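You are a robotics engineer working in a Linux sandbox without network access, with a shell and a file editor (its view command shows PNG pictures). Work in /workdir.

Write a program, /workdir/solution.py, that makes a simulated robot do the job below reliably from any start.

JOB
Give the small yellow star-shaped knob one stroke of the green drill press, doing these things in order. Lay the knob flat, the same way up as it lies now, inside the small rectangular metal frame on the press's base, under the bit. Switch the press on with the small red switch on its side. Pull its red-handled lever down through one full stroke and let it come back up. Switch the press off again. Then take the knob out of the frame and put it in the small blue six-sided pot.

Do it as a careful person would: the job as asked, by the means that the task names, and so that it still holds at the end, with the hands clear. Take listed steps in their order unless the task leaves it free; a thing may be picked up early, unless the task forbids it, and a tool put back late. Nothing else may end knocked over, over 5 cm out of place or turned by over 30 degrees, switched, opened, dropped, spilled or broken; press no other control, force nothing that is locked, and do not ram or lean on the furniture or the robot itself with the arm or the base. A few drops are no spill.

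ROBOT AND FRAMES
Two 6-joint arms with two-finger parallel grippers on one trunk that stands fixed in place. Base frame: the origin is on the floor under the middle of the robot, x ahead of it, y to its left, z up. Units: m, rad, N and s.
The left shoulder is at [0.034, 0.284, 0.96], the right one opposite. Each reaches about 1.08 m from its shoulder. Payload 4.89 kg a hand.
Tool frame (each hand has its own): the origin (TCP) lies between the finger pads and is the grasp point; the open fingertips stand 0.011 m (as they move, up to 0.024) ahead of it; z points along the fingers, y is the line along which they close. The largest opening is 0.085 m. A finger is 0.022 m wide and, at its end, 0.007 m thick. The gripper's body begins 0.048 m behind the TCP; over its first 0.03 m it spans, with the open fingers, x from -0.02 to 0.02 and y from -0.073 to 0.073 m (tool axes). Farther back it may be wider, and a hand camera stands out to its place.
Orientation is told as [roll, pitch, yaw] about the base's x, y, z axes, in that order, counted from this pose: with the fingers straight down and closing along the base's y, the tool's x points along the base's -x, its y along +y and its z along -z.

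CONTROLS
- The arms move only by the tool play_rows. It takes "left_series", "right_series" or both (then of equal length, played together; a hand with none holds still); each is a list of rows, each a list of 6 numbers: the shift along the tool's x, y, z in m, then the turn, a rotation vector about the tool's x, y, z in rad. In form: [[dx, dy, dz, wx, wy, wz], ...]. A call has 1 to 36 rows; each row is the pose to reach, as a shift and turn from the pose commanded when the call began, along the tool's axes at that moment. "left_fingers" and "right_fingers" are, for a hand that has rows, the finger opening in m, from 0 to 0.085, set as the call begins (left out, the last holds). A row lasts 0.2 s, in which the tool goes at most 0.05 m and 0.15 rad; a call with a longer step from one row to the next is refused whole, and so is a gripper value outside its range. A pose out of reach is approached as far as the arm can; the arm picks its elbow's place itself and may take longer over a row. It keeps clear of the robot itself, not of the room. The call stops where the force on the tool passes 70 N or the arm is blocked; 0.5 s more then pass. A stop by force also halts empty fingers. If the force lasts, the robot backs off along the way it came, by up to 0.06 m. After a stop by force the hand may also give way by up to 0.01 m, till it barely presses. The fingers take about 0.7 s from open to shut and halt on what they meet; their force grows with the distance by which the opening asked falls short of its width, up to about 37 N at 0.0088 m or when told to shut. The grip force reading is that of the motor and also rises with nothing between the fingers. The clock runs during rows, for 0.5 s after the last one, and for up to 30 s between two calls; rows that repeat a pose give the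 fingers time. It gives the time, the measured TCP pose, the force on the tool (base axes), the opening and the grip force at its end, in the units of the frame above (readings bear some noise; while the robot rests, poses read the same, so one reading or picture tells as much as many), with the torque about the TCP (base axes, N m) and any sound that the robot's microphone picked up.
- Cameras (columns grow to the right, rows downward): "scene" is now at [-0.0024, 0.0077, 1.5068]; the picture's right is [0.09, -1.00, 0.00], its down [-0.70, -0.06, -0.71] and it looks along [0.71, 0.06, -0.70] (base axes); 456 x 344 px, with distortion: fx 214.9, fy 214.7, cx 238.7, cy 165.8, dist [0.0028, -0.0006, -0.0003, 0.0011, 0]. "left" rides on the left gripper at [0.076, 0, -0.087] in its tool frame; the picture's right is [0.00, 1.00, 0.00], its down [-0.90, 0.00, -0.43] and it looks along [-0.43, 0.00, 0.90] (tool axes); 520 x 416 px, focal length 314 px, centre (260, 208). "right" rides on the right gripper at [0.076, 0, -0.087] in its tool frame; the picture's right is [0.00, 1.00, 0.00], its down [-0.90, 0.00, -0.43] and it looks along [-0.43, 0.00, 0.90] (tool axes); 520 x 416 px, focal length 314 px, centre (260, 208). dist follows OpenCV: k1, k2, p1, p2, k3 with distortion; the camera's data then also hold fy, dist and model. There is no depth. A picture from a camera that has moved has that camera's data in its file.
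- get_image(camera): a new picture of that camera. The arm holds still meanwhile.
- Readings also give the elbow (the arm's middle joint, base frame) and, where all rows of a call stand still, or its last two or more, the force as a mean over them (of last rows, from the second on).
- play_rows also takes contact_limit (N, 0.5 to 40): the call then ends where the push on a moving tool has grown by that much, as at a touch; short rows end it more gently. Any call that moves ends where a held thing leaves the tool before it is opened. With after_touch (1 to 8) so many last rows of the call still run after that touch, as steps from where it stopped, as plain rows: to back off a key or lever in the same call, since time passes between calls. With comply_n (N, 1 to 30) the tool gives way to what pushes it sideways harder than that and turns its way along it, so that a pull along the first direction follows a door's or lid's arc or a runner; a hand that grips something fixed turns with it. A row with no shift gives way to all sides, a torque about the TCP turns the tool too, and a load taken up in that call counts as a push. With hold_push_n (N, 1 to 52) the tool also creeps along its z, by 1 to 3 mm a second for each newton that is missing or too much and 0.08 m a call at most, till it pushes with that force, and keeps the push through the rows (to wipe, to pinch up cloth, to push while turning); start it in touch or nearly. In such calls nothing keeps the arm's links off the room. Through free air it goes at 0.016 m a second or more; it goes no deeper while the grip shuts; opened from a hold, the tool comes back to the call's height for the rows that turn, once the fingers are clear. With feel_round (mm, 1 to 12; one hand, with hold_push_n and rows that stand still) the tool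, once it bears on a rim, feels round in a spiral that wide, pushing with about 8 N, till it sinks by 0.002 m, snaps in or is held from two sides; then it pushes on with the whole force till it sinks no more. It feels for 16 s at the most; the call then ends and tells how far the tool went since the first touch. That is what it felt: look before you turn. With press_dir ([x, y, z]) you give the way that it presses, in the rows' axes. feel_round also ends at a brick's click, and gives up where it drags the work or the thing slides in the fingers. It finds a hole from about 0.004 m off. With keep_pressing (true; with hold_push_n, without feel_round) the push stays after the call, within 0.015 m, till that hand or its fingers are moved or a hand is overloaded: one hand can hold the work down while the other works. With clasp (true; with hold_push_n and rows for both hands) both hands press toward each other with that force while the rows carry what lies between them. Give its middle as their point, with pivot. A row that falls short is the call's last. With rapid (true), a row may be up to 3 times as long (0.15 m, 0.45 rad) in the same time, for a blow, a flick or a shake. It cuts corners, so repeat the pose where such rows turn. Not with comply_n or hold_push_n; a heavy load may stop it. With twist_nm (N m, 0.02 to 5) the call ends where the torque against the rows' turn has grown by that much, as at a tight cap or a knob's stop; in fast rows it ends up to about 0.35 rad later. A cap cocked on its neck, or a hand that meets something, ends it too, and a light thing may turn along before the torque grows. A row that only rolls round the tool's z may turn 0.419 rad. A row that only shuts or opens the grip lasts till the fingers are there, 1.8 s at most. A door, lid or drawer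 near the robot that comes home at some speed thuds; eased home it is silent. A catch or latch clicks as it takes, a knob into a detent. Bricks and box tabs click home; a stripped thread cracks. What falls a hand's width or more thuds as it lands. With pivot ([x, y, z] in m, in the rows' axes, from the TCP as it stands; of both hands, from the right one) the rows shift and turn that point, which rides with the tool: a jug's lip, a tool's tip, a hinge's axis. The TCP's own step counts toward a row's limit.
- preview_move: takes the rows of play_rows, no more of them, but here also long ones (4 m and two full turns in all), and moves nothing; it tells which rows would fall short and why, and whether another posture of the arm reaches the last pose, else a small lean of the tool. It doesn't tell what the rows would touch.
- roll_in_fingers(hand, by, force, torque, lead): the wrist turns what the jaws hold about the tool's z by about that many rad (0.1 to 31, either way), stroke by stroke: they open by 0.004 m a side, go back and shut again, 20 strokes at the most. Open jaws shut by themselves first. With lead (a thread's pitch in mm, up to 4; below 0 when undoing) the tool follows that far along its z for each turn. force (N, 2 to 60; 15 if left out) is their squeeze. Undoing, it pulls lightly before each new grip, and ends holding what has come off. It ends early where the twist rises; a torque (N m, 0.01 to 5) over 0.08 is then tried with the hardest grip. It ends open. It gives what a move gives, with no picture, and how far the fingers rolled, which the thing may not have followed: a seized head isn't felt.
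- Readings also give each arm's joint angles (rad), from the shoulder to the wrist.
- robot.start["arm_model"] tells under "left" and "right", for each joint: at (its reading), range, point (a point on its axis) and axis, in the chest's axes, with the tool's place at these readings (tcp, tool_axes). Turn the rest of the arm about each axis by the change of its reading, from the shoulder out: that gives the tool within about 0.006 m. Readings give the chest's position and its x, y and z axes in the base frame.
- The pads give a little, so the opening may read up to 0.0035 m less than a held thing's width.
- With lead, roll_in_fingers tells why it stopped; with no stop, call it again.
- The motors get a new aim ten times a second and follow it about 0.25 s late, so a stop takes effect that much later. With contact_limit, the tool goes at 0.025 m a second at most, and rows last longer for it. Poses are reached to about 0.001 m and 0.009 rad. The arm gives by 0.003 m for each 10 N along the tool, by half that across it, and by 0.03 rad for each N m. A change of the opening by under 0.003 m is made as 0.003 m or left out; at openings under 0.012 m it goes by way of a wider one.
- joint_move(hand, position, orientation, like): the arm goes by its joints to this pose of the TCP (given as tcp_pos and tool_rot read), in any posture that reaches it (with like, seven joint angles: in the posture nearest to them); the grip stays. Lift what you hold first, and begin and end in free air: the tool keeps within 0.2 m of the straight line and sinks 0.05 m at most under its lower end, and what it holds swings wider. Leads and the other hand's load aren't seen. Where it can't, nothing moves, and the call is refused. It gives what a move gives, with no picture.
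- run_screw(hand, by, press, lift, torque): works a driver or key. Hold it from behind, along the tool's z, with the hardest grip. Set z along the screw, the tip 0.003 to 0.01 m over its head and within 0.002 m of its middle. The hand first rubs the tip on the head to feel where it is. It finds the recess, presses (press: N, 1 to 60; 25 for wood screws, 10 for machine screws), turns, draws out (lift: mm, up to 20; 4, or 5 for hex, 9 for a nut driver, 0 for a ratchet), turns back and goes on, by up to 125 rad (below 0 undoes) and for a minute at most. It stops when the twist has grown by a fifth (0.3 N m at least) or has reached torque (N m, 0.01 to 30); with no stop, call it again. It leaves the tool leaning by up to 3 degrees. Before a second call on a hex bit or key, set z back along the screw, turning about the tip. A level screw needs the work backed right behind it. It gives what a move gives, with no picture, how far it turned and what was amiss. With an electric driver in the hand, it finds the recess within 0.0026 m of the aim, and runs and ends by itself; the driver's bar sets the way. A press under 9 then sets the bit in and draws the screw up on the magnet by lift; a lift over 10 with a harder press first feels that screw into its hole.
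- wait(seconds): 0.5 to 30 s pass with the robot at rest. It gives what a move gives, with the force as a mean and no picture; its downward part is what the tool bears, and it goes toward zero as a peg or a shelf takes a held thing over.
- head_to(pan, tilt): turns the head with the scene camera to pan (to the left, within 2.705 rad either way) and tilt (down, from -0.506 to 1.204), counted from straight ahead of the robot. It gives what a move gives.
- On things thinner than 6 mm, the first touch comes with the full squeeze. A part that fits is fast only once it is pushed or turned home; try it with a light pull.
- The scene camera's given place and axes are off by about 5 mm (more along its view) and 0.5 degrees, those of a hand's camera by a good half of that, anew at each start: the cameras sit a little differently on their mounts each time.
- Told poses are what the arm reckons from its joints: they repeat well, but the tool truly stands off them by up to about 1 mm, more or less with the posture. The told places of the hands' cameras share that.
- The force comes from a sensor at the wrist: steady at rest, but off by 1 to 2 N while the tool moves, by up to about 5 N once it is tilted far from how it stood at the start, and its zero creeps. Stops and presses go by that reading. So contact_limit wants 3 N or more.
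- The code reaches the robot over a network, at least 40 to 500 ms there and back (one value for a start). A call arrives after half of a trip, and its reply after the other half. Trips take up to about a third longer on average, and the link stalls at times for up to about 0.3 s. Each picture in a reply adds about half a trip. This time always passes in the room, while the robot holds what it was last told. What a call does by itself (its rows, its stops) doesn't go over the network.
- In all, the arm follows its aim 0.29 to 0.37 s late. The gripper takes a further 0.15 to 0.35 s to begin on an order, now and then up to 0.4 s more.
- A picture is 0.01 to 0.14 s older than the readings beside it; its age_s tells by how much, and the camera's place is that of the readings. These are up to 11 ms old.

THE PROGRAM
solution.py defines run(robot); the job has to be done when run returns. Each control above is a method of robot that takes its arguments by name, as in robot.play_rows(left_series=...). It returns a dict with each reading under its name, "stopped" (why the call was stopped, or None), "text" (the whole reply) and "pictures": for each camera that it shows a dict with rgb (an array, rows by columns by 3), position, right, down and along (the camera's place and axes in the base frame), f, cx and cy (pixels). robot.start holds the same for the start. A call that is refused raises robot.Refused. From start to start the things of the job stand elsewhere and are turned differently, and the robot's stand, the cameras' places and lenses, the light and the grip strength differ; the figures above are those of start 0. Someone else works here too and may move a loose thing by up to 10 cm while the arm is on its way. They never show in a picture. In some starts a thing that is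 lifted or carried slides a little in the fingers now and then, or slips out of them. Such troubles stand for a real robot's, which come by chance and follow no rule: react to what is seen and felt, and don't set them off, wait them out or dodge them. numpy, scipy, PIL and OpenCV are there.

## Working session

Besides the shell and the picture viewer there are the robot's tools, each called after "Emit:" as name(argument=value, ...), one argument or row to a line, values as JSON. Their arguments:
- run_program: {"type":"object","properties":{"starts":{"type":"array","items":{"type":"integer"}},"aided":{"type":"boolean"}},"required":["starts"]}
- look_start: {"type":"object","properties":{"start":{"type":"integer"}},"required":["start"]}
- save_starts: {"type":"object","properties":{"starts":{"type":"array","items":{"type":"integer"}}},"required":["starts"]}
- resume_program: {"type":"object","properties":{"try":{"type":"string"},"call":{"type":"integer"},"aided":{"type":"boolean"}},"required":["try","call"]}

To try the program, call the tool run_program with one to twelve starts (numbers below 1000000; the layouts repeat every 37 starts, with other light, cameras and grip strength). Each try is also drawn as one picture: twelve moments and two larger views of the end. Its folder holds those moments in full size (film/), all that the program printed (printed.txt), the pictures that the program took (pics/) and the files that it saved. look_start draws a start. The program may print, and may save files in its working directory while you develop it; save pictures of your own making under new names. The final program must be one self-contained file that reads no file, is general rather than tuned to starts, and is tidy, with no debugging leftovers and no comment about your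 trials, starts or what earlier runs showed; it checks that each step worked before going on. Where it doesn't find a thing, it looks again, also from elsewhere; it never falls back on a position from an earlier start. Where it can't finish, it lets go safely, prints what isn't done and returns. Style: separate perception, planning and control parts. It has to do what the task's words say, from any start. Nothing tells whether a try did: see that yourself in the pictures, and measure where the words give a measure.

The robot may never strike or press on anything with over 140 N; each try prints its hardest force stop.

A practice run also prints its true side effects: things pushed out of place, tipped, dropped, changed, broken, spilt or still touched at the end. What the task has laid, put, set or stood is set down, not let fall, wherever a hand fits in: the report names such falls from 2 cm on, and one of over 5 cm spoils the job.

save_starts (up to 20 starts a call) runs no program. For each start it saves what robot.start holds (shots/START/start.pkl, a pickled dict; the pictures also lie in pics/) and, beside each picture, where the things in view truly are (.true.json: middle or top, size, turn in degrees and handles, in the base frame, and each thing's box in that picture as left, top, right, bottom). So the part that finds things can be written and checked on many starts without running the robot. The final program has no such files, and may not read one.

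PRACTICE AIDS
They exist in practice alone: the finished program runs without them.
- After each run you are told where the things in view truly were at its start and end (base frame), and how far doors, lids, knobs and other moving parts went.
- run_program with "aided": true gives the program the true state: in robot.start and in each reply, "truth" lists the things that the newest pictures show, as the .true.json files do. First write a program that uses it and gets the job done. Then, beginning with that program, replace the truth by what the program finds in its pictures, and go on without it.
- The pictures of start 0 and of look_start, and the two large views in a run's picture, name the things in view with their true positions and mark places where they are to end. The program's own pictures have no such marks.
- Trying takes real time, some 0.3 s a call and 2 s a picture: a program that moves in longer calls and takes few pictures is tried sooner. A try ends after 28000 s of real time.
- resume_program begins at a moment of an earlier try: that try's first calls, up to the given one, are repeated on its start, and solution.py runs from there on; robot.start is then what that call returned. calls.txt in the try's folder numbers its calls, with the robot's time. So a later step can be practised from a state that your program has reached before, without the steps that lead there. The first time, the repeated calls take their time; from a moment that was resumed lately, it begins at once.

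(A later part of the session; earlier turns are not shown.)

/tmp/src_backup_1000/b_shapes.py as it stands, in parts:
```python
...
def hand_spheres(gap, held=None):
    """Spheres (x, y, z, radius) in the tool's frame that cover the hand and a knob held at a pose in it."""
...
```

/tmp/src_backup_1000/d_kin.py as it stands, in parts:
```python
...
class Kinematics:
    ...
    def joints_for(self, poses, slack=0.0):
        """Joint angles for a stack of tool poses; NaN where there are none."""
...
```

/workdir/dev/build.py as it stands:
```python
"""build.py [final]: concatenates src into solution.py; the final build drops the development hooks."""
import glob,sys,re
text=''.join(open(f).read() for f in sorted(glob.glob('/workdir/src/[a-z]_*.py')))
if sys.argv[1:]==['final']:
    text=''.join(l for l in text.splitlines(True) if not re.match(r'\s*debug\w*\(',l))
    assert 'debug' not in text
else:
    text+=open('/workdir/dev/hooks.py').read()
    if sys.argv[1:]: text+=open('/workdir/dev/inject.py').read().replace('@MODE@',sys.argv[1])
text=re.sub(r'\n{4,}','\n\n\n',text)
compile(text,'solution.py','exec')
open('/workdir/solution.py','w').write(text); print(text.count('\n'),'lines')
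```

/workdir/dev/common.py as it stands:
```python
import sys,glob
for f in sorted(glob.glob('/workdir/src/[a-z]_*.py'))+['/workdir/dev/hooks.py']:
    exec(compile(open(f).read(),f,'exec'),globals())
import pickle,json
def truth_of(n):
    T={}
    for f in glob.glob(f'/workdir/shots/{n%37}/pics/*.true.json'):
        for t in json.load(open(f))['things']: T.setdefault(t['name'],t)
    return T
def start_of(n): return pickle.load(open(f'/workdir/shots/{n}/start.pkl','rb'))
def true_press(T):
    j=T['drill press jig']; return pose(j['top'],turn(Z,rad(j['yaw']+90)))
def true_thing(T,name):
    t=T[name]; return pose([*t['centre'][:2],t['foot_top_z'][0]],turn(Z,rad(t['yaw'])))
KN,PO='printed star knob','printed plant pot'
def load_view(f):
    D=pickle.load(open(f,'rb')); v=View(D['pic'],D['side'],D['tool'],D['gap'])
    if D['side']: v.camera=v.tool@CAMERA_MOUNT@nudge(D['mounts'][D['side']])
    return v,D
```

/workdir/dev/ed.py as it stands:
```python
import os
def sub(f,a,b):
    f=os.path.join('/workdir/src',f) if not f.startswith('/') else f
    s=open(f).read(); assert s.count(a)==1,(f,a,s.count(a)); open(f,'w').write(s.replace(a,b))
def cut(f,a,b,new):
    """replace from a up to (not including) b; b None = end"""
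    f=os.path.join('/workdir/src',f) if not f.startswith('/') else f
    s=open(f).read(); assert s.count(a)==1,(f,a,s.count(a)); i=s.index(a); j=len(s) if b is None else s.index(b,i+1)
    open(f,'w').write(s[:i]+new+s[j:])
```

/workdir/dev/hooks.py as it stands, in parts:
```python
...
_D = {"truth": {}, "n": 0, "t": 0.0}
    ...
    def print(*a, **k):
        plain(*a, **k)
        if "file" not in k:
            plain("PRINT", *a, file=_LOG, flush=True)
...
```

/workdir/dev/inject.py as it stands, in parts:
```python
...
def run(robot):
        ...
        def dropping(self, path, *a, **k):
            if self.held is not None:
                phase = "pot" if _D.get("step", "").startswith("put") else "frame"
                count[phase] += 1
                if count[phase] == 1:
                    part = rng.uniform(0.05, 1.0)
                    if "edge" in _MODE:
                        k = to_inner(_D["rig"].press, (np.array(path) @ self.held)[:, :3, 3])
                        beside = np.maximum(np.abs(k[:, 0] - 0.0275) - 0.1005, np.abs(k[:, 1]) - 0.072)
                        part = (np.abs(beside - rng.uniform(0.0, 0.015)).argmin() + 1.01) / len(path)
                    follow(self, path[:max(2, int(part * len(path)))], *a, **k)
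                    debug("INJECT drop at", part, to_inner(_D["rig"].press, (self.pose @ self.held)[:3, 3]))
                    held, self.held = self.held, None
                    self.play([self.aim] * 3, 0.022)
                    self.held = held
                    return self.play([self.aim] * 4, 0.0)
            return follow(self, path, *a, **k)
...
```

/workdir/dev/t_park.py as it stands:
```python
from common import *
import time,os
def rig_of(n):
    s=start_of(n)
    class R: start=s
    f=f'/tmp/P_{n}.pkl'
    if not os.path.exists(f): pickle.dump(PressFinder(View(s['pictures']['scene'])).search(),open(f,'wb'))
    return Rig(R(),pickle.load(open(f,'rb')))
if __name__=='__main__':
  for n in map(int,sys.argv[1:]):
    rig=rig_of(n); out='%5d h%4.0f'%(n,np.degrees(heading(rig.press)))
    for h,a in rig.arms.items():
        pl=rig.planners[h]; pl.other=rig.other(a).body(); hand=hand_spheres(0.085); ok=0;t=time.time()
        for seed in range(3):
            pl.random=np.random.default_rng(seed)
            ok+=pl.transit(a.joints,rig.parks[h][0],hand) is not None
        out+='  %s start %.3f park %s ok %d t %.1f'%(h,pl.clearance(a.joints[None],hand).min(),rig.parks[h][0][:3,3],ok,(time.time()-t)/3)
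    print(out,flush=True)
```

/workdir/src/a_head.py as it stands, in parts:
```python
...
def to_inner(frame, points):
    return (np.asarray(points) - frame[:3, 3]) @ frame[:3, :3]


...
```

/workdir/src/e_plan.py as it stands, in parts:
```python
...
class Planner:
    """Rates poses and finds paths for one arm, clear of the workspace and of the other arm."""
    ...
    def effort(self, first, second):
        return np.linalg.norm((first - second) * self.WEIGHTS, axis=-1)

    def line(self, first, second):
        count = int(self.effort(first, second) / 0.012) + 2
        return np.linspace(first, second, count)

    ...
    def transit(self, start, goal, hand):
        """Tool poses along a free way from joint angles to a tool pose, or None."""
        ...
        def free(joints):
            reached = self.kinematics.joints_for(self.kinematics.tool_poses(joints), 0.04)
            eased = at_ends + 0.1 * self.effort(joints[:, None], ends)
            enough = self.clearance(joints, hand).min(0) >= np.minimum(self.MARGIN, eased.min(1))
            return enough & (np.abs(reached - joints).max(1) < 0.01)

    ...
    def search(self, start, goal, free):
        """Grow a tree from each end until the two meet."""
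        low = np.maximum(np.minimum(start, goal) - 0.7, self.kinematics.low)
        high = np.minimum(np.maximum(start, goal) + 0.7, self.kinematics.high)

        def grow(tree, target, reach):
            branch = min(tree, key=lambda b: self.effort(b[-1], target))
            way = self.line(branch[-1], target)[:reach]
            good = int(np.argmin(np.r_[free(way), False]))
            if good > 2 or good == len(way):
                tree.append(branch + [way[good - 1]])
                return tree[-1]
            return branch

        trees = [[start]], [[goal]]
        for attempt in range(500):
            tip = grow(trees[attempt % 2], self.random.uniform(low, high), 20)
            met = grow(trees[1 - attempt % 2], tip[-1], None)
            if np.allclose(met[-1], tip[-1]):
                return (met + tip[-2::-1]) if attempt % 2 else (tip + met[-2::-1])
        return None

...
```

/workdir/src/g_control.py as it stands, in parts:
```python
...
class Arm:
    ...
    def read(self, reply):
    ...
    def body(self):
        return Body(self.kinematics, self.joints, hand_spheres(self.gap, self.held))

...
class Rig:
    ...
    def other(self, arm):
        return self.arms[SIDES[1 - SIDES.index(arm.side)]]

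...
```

```bash
cd /workdir/dev; cat > t_iter.py <<'E'
from t_park import *
def search(self, start, goal, free):
        low = np.maximum(np.minimum(start, goal) - W, self.kinematics.low)
        high = np.minimum(np.maximum(start, goal) + W, self.kinematics.high)
        def grow(tree, target, reach):
            branch = tree[self.effort(np.array([b[-1] for b in tree]), target).argmin()]
            way = self.line(branch[-1], target)[:reach]
            good = int(np.argmin(np.r_[free(way), False]))
            if good > 2 or good == len(way):
                tree.append(branch + [way[good - 1]])
                return tree[-1]
            return branch
        trees = [[start]], [[goal]]
        for attempt in range(3000):
            tip = grow(trees[attempt % 2], self.random.uniform(low, high), 20)
            met = grow(trees[1 - attempt % 2], tip[-1], None)
            if np.allclose(met[-1], tip[-1]):
                IT.append(attempt)
                return (met + tip[-2::-1]) if attempt % 2 else (tip + met[-2::-1])
        IT.append(9999)
Planner.search=search
for n in map(int,sys.argv[1:]):
    rig=rig_of(n); a=rig.arms['left']; pl=rig.planners['left']; pl.other=rig.other(a).body(); hand=hand_spheres(0.085)
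    for W in (0.7,1.1):
        IT=[];t=time.time();L=[]
        for seed in range(8):
            pl.random=np.random.default_rng(seed)
            w=pl.transit(a.joints,rig.parks['left'][0],hand)
            if w is not None:
                q=pl.kinematics.joints_for(np.array(w),0.04); L.append(pl.effort(q[1:],q[:-1]).sum())
        print(n,W,sorted(IT),'t %.1f'%((time.time()-t)/8),np.round(L,1),q.min(0),q.max(0),flush=True)
E
(OMP_NUM_THREADS=1 python t_iter.py 9052 5 > /tmp/pa.txt &  OMP_NUM_THREADS=1 python t_iter.py 29 24 > /tmp/pb.txt; wait); cat /tmp/pa.txt /tmp/pb.txt
```

```text
9052 0.7 [37, 111, 199, 253, 370, 647, 1114, 9999] t 4.9 [2.1 1.7 1.7 2.1 2.1 1.8 1.7] [-2.1047 -0.744   1.7372  1.2566  1.4707 -1.3193] [ 0.1071 -0.2709  2.3311  1.6086  1.7567  0.12  ]
9052 1.1 [27, 114, 156, 247, 337, 348, 672, 692] t 2.7 [2.4 1.7 1.7 1.7 1.7 1.7 1.7 1.9] [-2.1047 -0.7981  1.7368  1.2791  1.4485 -1.3193] [ 0.1152 -0.052   2.284   1.6086  1.871   0.3002]
5 0.7 [73, 112, 156, 175, 241, 264, 320, 329] t 1.9 [1.9 1.8 2.  1.9 1.8 2.1 1.9 1.8] [-2.1047 -0.7094  1.6131  1.3943  1.5708 -1.3193] [ 0.2666 -0.1305  2.2387  1.6086  1.7538  0.2726]
5 1.1 [30, 139, 158, 197, 202, 229, 246, 283] t 2.1 [1.9 1.9 1.9 1.8 1.8 2.  1.9 1.9] [-2.1047 -0.7555  1.6143  1.2245  1.5708 -1.3193] [ 0.2659 -0.1282  2.2243  1.6086  1.8604  0.2471]
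29 0.7 [88, 126, 249, 345, 355, 434, 2402, 2801] t 5.6 [1.9 1.9 1.8 2.  1.9 2.1 1.9 1.8] [-2.105  -0.7443  1.7047  1.3411  1.5109 -1.3196] [ 0.1562 -0.242   2.2889  1.6083  1.7495  0.1955]
29 1.1 [75, 77, 293, 353, 395, 436, 614, 1947] t 4.1 [2.3 2.  1.8 2.1 1.8 1.8 2.1 1.7] [-2.105  -0.7135  1.6982  1.3242  1.5244 -1.3196] [ 0.167  -0.2261  2.2876  1.6083  1.7989  0.2159]
24 0.7 [11, 108, 117, 119, 121, 212, 229, 232] t 1.7 [1.9 1.9 1.9 2.1 1.9 2.1 2.  2. ] [-2.1054 -0.7081  1.5706  1.1782  1.5056 -1.32  ] [ 0.4137 -0.1242  2.3042  1.6082  1.7741  0.4114]
24 1.1 [11, 77, 78, 150, 161, 183, 211, 447] t 1.9 [2.1 2.1 1.9 1.9 1.9 2.1 2.  2. ] [-2.1054 -0.6531  1.5691  0.9258  1.4632 -1.32  ] [ 0.4149 -0.0365  2.2332  1.6082  1.7109  0.3995]
```

```bash
cd /workdir/dev; cat > t_iter.py <<'E'
from t_park import *
def search(self, start, goal, free):
        def grow(tree, target, reach):
            branch = tree[self.effort(np.array([b[-1] for b in tree]), target).argmin()]
            way = self.line(branch[-1], target)[:reach]
            good = int(np.argmin(np.r_[free(way), False]))
            if good > 2 or good == len(way):
                tree.append(branch + [way[good - 1]])
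                return tree[-1]
            return branch
        for attempt in range(2000):
            if attempt % RS == 0:
                trees = [[start]], [[goal]]
            target = start + self.random.random() * (goal - start) + self.random.normal(0, self.random.uniform(*W), 6)
            tip = grow(trees[attempt % 2], np.clip(target,self.kinematics.low,self.kinematics.high), 20)
            met = grow(trees[1 - attempt % 2], tip[-1], None)
            if np.allclose(met[-1], tip[-1]):
                IT.append(attempt)
                return (met + tip[-2::-1]) if attempt % 2 else (tip + met[-2::-1])
        IT.append(9999)
Planner.search=search
for n in map(int,sys.argv[1:]):
    rig=rig_of(n); a=rig.arms['left']; pl=rig.planners['left']; pl.other=rig.other(a).body(); hand=hand_spheres(0.085)
    for W,RS in (((0.1,0.7),400),((0.1,0.4),400),((0.3,0.9),200)):
        IT=[];t=time.time();L=[]
        for seed in range(10):
            pl.random=np.random.default_rng(seed)
            w=pl.transit(a.joints,rig.parks['left'][0],hand)
            if w is not None:
                q=pl.kinematics.joints_for(np.array(w),0.04); L.append(pl.effort(q[1:],q[:-1]).sum())
        print(n,W,sorted(IT),'t %.1f'%((time.time()-t)/10),np.round(np.mean(L),2),flush=True)
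E
(OMP_NUM_THREADS=1 python t_iter.py 9052 5 > /tmp/pa.txt &  OMP_NUM_THREADS=1 python t_iter.py 29 24 > /tmp/pb.txt; wait); cat /tmp/pa.txt /tmp/pb.txt
```

```text
9052 (0.1, 0.7) [94, 132, 199, 265, 388, 463, 489, 525, 567, 680] t 3.4 1.75
9052 (0.1, 0.4) [307, 310, 388, 394, 552, 621, 655, 965, 1077, 1458] t 5.8 1.7
9052 (0.3, 0.9) [71, 93, 123, 160, 176, 241, 284, 324, 338, 658] t 2.6 1.72
5 (0.1, 0.7) [183, 199, 225, 249, 259, 299, 361, 613, 618, 670] t 3.4 1.89
5 (0.1, 0.4) [310, 376, 380, 382, 393, 631, 686, 733, 1083, 1150] t 5.4 1.93
5 (0.3, 0.9) [65, 116, 161, 179, 194, 282, 333, 432, 644, 694] t 3.2 1.88
29 (0.1, 0.7) [215, 308, 574, 611, 791, 952, 1079, 1397, 1936, 9999] t 8.0 1.9
29 (0.1, 0.4) [703, 1544, 1978, 9999, 9999, 9999, 9999, 9999, 9999, 9999] t 15.1 1.87
29 (0.3, 0.9) [175, 177, 347, 370, 395, 505, 550, 644, 1083, 1092] t 4.7 1.8
24 (0.1, 0.7) [71, 81, 96, 110, 167, 179, 190, 242, 587, 1022] t 2.4 1.98
24 (0.1, 0.4) [87, 156, 258, 265, 355, 380, 525, 638, 655, 660] t 3.4 2.0
24 (0.3, 0.9) [45, 65, 83, 92, 93, 105, 120, 141, 166, 300] t 1.6 1.96
```

```bash
cd /workdir/dev; python - <<'E'
s=open('t_iter.py').read()
s=s.replace("target = start + self.random.random() * (goal - start) + self.random.normal(0, self.random.uniform(*W), 6)","target = self.random.uniform(np.maximum(np.minimum(start, goal) - W, self.kinematics.low), np.minimum(np.maximum(start, goal) + W, self.kinematics.high))")
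s=s.replace("(((0.1,0.7),400),((0.1,0.4),400),((0.3,0.9),200))","((0.7,250),(1.1,250),(1.6,250))")
open('t_iter.py','w').write(s)
E
(OMP_NUM_THREADS=1 python t_iter.py 9052 5 > /tmp/pa.txt &  OMP_NUM_THREADS=1 python t_iter.py 29 24 > /tmp/pb.txt; wait); cat /tmp/pa.txt /tmp/pb.txt
```

```text
9052 0.7 [37, 111, 199, 282, 336, 345, 391, 403, 440, 687] t 3.8 1.75
9052 1.1 [27, 114, 156, 247, 331, 366, 410, 588, 699, 711] t 4.1 1.72
9052 1.6 [30, 203, 206, 242, 244, 307, 347, 542, 561, 911] t 4.3 1.78
5 0.7 [73, 112, 156, 175, 241, 248, 361, 374, 394, 462] t 3.0 1.92
5 1.1 [30, 139, 158, 159, 197, 202, 229, 246, 347, 688] t 2.9 1.88
5 1.6 [30, 131, 159, 200, 202, 234, 331, 412, 418, 710] t 3.6 1.88
29 0.7 [88, 126, 249, 440, 682, 685, 698, 1243, 1715, 9999] t 8.1 1.83
29 1.1 [75, 77, 226, 397, 400, 579, 653, 872, 979, 1828] t 6.5 1.89
29 1.6 [206, 399, 473, 542, 574, 694, 950, 975, 1222, 1400] t 7.9 1.86
24 0.7 [11, 108, 117, 119, 121, 212, 229, 232, 361, 373] t 1.9 1.97
24 1.1 [11, 77, 78, 150, 161, 176, 183, 211, 330, 336] t 2.0 1.96
24 1.6 [30, 55, 101, 157, 198, 202, 244, 360, 392, 593] t 2.6 1.96
```

```bash
cd /workdir/dev; python - <<'E'
from ed import *
sub('e_plan.py','''        """Grow a tree from each end until the two meet."""
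        low = np.maximum(np.minimum(start, goal) - 0.7, self.kinematics.low)
        high = np.minimum(np.maximum(start, goal) + 0.7, self.kinematics.high)

        def grow(tree, target, reach):
            branch = min(tree, key=lambda b: self.effort(b[-1], target))
''','''        """Grow a tree from each end until the two meet; begin anew if they get stuck."""
        low = np.maximum(np.minimum(start, goal) - 1.1, self.kinematics.low)
        high = np.minimum(np.maximum(start, goal) + 1.1, self.kinematics.high)

        def grow(tree, target, reach):
            branch = tree[self.effort(np.array([twig[-1] for twig in tree]), target).argmin()]
''')
sub('e_plan.py','''        trees = [[start]], [[goal]]
        for attempt in range(500):
            tip = grow(trees[attempt % 2], self.random.uniform(low, high), 20)
            met = grow(trees[1 - attempt % 2], tip[-1], None)
            if np.allclose(met[-1], tip[-1]):
                return (met + tip[-2::-1]) if attempt % 2 else (tip + met[-2::-1])
        return None
''','''        for _ in range(6):
            trees = [[start]], [[goal]]
            for growing in (0, 1) * 200:
                tip = grow(trees[growing], self.random.uniform(low, high), 20)
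                met = grow(trees[1 - growing], tip[-1], None)
                if np.allclose(met[-1], tip[-1]):
                    return (met + tip[-2::-1]) if growing else (tip + met[-2::-1])
        return None
''')
sub('/workdir/dev/inject.py','''                        k = to_inner(_D["rig"].press, (np.array(path) @ self.held)[:, :3, 3])
                        beside = np.maximum(np.abs(k[:, 0] - 0.0275) - 0.1005, np.abs(k[:, 1]) - 0.072)''','''                        pts = to_inner(_D["rig"].press, (np.array(path) @ self.held)[:, :3, 3])
                        beside = np.maximum(np.abs(pts[:, 0] - 0.0275) - 0.1005, np.abs(pts[:, 1]) - 0.072)''')
E
(OMP_NUM_THREADS=1 python t_park.py 9052 5 22 4 > /tmp/pa.txt &  OMP_NUM_THREADS=1 python t_park.py 29 24 16 > /tmp/pb.txt; wait); cat /tmp/pa.txt /tmp/pb.txt; cd ..; python dev/build.py dropedge
```

```text
 9052 h  45  right start 0.040 park [ 0.05 -0.8   0.95] ok 3 t 0.0  left start -0.025 park [0.05 0.7  1.05] ok 3 t 7.4
    5 h  45  right start 0.040 park [ 0.05 -0.8   0.95] ok 3 t 0.0  left start -0.014 park [0.05 0.7  1.05] ok 3 t 2.6
   22 h  47  right start 0.040 park [ 0.05 -0.8   0.95] ok 3 t 0.0  left start 0.008 park [0.05 0.7  0.95] ok 3 t 2.3
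    4 h  -1  right start -0.032 park [ 0.05 -0.8   0.95] ok 3 t 0.0  left start 0.032 park [0.05 0.8  0.95] ok 3 t 0.8
   29 h  46  right start 0.040 park [ 0.05 -0.8   0.95] ok 3 t 0.0  left start -0.033 park [0.05 0.7  1.05] ok 3 t 5.8
   24 h  44  right start 0.040 park [ 0.05 -0.8   0.95] ok 3 t 0.0  left start -0.013 park [0.05 0.7  1.05] ok 3 t 1.8
   16 h  -0  right start -0.015 park [ 0.05 -0.8   0.95] ok 3 t 0.6  left start 0.005 park [0.05 0.8  0.95] ok 3 t 0.6
2172 lines
```

Emit:
run_program(
  starts=[9036,9052],
)

```text
start 9036: the program ran to its end; ended at 313 s after 107 calls; force stops 0; side effects: none; picture: runs/022_start9036/film.png
truly, at the start (base frame, m): printed star knob middle [0.59, -0.178, 0.752], turned 19.0 degrees; drill press jig top [0.535, -0.03, 0.76], turned -90.0 degrees; drill press power switch middle [0.617, 0.009, 0.935], slid to 0.0 (shut 0.0, open 0.014); drill press lever middle [0.526, -0.079, 1.029], turned to -0.0 degrees (shut 0.0, open 78.0); printed plant pot middle [0.429, -0.015, 0.768], turned 172.0 degrees; drill press ram middle [0.537, -0.03, 0.943], slid to -0.0 (shut 0.0, open 0.055); drill press chuck middle [0.535, -0.03, 0.861], turned to 0.0 degrees (shut 0.0, open 360.0)
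truly, at the end (base frame, m): printed star knob middle [0.426, -0.011, 0.756], turned 147.0 degrees; drill press jig top [0.535, -0.03, 0.76], turned -90.0 degrees; drill press power switch middle [0.617, 0.009, 0.935], slid to -0.0 (shut 0.0, open 0.014); drill press lever middle [0.526, -0.079, 1.029], turned to -0.0 degrees (shut 0.0, open 78.0); printed plant pot middle [0.426, -0.012, 0.768], turned 177.0 degrees; failed print middle [0.42, -0.75, 0.75], turned -90.0 degrees
truly, parts that move: drill press power switch slides from 0 (shut) to 14 (open) mm: 0 at the start, 0 to 14 on the way, -0 at the end; drill press lever turns from 0 (shut) to 78 (open) degrees: -0 at the start, -0 to 76.6 on the way, -0 at the end; drill press ram slides from 0 (shut) to 55 (open) mm: -0 at the start, -0 to 53.4 on the way, -0 at the end; drill press chuck turns from 0 (shut) to 360 (open) degrees: 0 at the start, 0 to 128356 on the way, 128356 at the end; disc sander disc turns from 0 (shut) to 360 (open) degrees: 0 at the start, 0 to 0 on the way, 0 at the end
Setback: the knob slipped out of the fingers.
Setback: the knob slipped out of the fingers.
The job is done.

start 9052: the program ran to its end; ended at 362 s after 122 calls; force stops 0; side effects: none; picture: runs/022_start9052/film.png
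truly, at the start (base frame, m): printed star knob middle [0.849, -0.098, 0.752], turned 95.0 degrees; drill press jig top [0.612, 0.003, 0.76], turned -45.0 degrees; drill press power switch middle [0.642, 0.089, 0.935], slid to 0.0 (shut 0.0, open 0.014); drill press lever middle [0.64, -0.037, 1.029], turned to -0.0 degrees (shut 0.0, open 78.0); printed plant pot middle [0.588, 0.217, 0.768], turned -11.0 degrees; drill press ram middle [0.613, 0.005, 0.943], slid to -0.0 (shut 0.0, open 0.055); blue model car front wheels middle [0.481, 0.592, 0.913], turned to -0.0 degrees (shut 0.0, open 360.0); drill press chuck middle [0.612, 0.003, 0.861], turned to 0.0 degrees (shut 0.0, open 360.0)
truly, at the end (base frame, m): printed star knob middle [0.587, 0.218, 0.756], turned 34.0 degrees; drill press jig top [0.612, 0.003, 0.76], turned -45.0 degrees; drill press power switch middle [0.642, 0.089, 0.935], slid to -0.0 (shut 0.0, open 0.014); drill press lever middle [0.64, -0.037, 1.029], turned to -0.0 degrees (shut 0.0, open 78.0); printed plant pot middle [0.587, 0.217, 0.768], turned -11.0 degrees; filament spool middle [0.211, 0.891, 0.71], turned -39.0 degrees; filament spool middle [0.28, 0.822, 0.71], turned -83.0 degrees
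truly, parts that move: drill press power switch slides from 0 (shut) to 14 (open) mm: 0 at the start, 0 to 14 on the way, -0 at the end; drill press lever turns from 0 (shut) to 78 (open) degrees: -0 at the start, -0 to 76.6 on the way, -0 at the end; drill press ram slides from 0 (shut) to 55 (open) mm: -0 at the start, -0 to 53.5 on the way, -0 at the end; blue model car front wheels turns from 0 (shut) to 360 (open) degrees: -0 at the start, -0 to -0 on the way, -0 at the end; drill press chuck turns from 0 (shut) to 360 (open) degrees: 0 at the start, 0 to 160972 on the way, 160972 at the end; red model car rear wheels turns from 0 (shut) to 360 (open) degrees: -0 at the start, -0 to -0 on the way, -0 at the end; red model car front wheels turns from 0 (shut) to 360 (open) degrees: -0 at the start, -0 to -0 on the way, -0 at the end; blue model car rear wheels turns from 0 (shut) to 360 (open) degrees: -0 at the start, -0 to -0 on the way, -0 at the end
Setback: the knob slipped out of the fingers.
Setback: the knob slipped out of the fingers.
Setback: the knob slipped out of the fingers.
The job is done.
```

```bash
cd /workdir; ls runs | tail -12; grep -v "survey\|noticed" runs/022_start9036/log.txt; echo; grep -v "survey\|noticed" runs/022_start9052/log.txt
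```

```text
019_start9034
019_start9036
020_start9028
020_start9030
020_start9032
020_start9036
020_start9045
020_start9049
020_start9052
020_start9055
022_start9036
022_start9052
[  0.0 v1] STEP lay the knob in the frame
[ 31.1 v6] seen knob 0.95 [  57. -147.  -20.] 19.0
[ 31.1 v6] pick right 0.1602 0.23
[ 35.2 v7] still there knob 0.9644 0.0009 1.0
[ 42.2 v7] gripped 0.0159
[ 47.9 v7] INJECT drop at 0.5392 [ 0.0032 -0.0648  0.0182]
PRINT Setback: the knob slipped out of the fingers.
[ 55.1 v8] seen knob 0.95 [  2.5 -63.4   1. ] 26.6
[ 55.1 v8] fallen 0.00 [  2.5 -63.4   1. ] tilt 0.0 az -112 under 1.0
[ 58.1 v9] seen knob 0.94 [  2.1 -63.5   1.6] 26.0
[ 58.1 v9] fallen 0.00 [  2.1 -63.5   1.6] tilt 0.0 az 116 under 1.6
[ 64.3 v10] seen knob 0.94 [  2.4 -61.5   1. ] 26.7
[ 64.3 v10] fallen 0.91 [  3.2 -62.   -0.4] tilt 1.3 az -68 under -0.7
[ 64.3 v10] pick right 0.1602 0.23
[ 76.8 v11] still there knob 0.9471 0.0003 1.0
[ 83.2 v11] gripped 0.0157
[ 88.6 v12] in hand 0.9328 [-0.0002 -0.0002 -0.0002 -0.0025 -0.0094  0.0248]
[ 97.8 v12] landed 0 [-0.      0.0006  0.0006]
[102.1 v12] at wall [0.0007 0.0001 0.0015]
[111.6 v13] seen knob 0.80 [-10.8   0.    0.6] -18.3
[111.6 v13] STEP switch the press on
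[127.2 v14] switch -0.0048
[134.5 v14] switch sliding -8.3984 0.0184
[136.8 v14] switch end 0.004 -4.9978 0.0181
[140.9 v15] switch 0.0088
[140.9 v15] STEP pull the lever
[167.2 v16]    reply left stopped in row 33 (left hand): touch ['heard: thud, thud'] gap 0.0356
[167.2 v16] lever 78.0 [ 1.6 -0.7  6.1] 0.0356
[176.5 v18] STEP switch the press off
[183.5 v19] switch 0.0092
[190.7 v19] switch sliding -7.6014 0.0189
[193.5 v19] switch end 0.0071 -3.3044 0.0181
[197.8 v20] switch -0.0048
[197.8 v20] STEP put the knob in the pot
[215.9 v20]    aim right [ 0.2 -5.   2.4 -0.1 -7.4 -5. ]
[217.6 v21] seen pot 0.98 [-105.    14.9  -20.2] 22.5
[217.6 v21] warm 45 0 3.9917 16.7172
[223.0 v22] seen knob 0.84 [-10.2   0.6   0.6] -19.0
[226.4 v23] still there knob 0.9458 0.0005 1.0
[233.7 v23] gripped 0.0159
[236.2 v23] no low way
[239.0 v23] INJECT drop at 0.335 [-0.0723  0.0051  0.07  ]
PRINT Setback: the knob slipped out of the fingers.
[248.1 v24] seen pot 0.98 [-108.7   18.4  -19.9] 28.0
[248.1 v24] warm 45 0 4.2706 16.891
[258.2 v25] seen knob 0.82 [ 9.3 -4.5  0.7] -26.3
[258.2 v25] fallen 0.00 [ 9.3 -4.5  0.7] tilt 0.0 az -172 under 0.7
[263.5 v26] seen knob 0.85 [ 9.7 -2.6  1.1] -24.1
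[263.5 v26] fallen 0.89 [ 9.3 -6.3  2.7] tilt 5.8 az 114 under 1.2
[270.7 v27] still there knob 0.8397 0.0002 1.0
[278.1 v27] gripped 0.0159
[283.4 v28] in hand 0.849 [ 0.0002 -0.0006  0.0005 -0.0057  0.1133  0.1502]
[283.4 v28] still there pot 0.9659 0.0012 1.0
[290.2 v28] in pot [ 0.0003 -0.0005 -0.0006]
[302.1 v29] seen pot 0.98 [-108.6   18.2  -20.4] 27.4
[302.1 v29] warm 45 45 43.3311 9.4262
[302.1 v29] STEP move the hands clear
[311.4 v29]    aim right [-4.5  1.7 -2.8 -0.  -6.  -5.4]
PRINT The job is done.

[  0.0 v1] STEP lay the knob in the frame
[ 43.1 v6] seen knob 0.92 [  96.9 -239.8  -19.3] -21.7
[ 43.1 v6] pick right 0.0698 0.0
[ 47.0 v7] still there knob 0.9376 0.0002 1.0
[ 53.1 v7] gripped 0.0152
[ 58.6 v7] INJECT drop at 0.6195 [-0.0028 -0.0847  0.018 ]
PRINT Setback: the knob slipped out of the fingers.
[ 66.2 v8] seen knob 0.34 [  -9.3 -147.9  -19.5] 27.8
[ 66.2 v8] fallen 0.00 [  -9.3 -147.9  -19.5] tilt 0.0 az 19 under -19.5
[ 71.7 v9] seen knob 0.35 [  -9.5 -136.6  -20. ] 10.6
[ 71.7 v9] fallen 0.91 [ -19.4 -136.5   -2.3] tilt 88.8 az -26 under -22.2
[ 71.7 v9] pick right inf 0.0
[ 81.5 v10] still there knob 0.9271 0.0006 1.0
[ 87.8 v10] gripped 0.0402
[ 94.1 v10]    reply right stopped in row 16 (right hand): the held thing left the tool; the commanded pose is now the measured one [] gap 0.0062
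PRINT Setback: the knob slipped out of the fingers.
[ 97.7 v11] seen knob 0.96 [ -84.9 -162.5  -19.9] -5.6
[ 97.7 v11] fallen 0.00 [ -84.9 -162.5  -19.9] tilt 0.0 az 10 under -19.9
[103.1 v12] seen knob 0.97 [ -85.5 -163.7  -19.5] -6.0
[103.1 v12] fallen 0.93 [ -85.1 -162.7  -20.8] tilt 3.2 az -100 under -21.6
[103.1 v12] pick right 0.0 0.0
[112.9 v13] still there knob 0.9006 0.0013 1.0
[119.1 v13] gripped 0.0156
[124.9 v14] in hand 0.9 [ 0.0002 -0.0009  0.0013 -0.0048 -0.0258  0.0327]
[133.3 v14] landed 0 [-0.0002  0.0001 -0.0008]
[137.1 v14] at wall [ 0.0007  0.0001 -0.    ]
[146.0 v15] seen knob 0.92 [-10.6  -1.1   0.9] -0.6
[146.0 v15] STEP switch the press on
[168.8 v16] switch -0.0018
[175.0 v16] switch sliding -8.0633 0.0179
[177.3 v16] switch end 0.0042 -3.961 0.0175
[181.0 v17] switch 0.0118
[181.0 v17] STEP pull the lever
[213.1 v18]    reply right stopped in row 32 (right hand): touch ['heard: thud, thud'] gap 0.0351
[213.1 v18] lever 78.0 [-3.5  0.1  5.7] 0.0351
[218.5 v19]    aim right [  1.5  -3.1   0.  -10.6  -4.4 -13.3]
[220.5 v19]    aim right [  1.4  -4.   -0.3 -12.6  -4.  -12.3]
[220.5 v20] STEP switch the press off
[227.7 v20]    aim right [-5.4  0.7 -1.   4.  -0.  -9.4]
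[236.3 v20]    aim left [-0.4 -4.  -1.2  3.9 -3.4  6.7]
[237.8 v21] switch 0.012
[243.9 v21] switch sliding -7.2118 0.0183
[246.5 v21] switch end 0.0062 -2.5457 0.0175
[250.4 v22] switch -0.0022
[250.4 v22] STEP put the knob in the pot
[258.7 v22]    aim left [ 4.1 -0.1 -1.4 -2.  -4.  -4.6]
[269.1 v22]    aim right [ 2.  -2.4 -4.   8.8  5.1  2.8]
[271.8 v22]    aim right [ 3.2 -2.4 -2.9  9.   0.6  4.1]
[273.2 v23] seen pot 0.98 [134.5 168.  -20.1] -25.4
[273.2 v23] warm 45 0 1.9949 7.1835
[279.1 v24] seen knob 0.84 [-10.9   0.1   0.5] -5.5
[283.1 v25] still there knob 0.7013 0.0014 1.0
[290.0 v25] gripped 0.0156
[295.4 v25] INJECT drop at 0.3505 [-0.0193  0.0859  0.0209]
PRINT Setback: the knob slipped out of the fingers.
[303.4 v26] seen pot 0.98 [134.4 168.1 -20. ] -25.9
[303.4 v26] warm 45 0 2.3936 8.743
[306.9 v27] seen knob 0.96 [-87.  154.5 -19.7] -21.8
[306.9 v27] fallen 0.00 [-87.  154.5 -19.7] tilt 0.0 az 23 under -19.7
[310.0 v28] seen knob 0.97 [-86.7 155.  -19.7] -21.6
[310.0 v28] fallen 0.95 [-86.9 154.4 -19.1] tilt 1.8 az 121 under -19.5
[320.5 v29] still there knob 0.9309 0.0005 1.0
[327.0 v29] gripped 0.016
[333.8 v30] in hand 0.9174 [ 0.     -0.     -0.      0.0044  0.0233 -0.0257]
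[333.8 v30] still there pot 0.9242 0.0006 1.0
[340.1 v30] in pot [ 0.0002  0.0003 -0.0002]
[350.3 v31] seen pot 0.99 [134.4 168.8 -20.1] -25.7
[350.3 v31] warm 45 39 16.7064 5.2981
[350.3 v31] STEP move the hands clear
[360.1 v31]    aim right [ 2.5 -0.8  4.  -5.  -4.   5.6]
PRINT The job is done.
```

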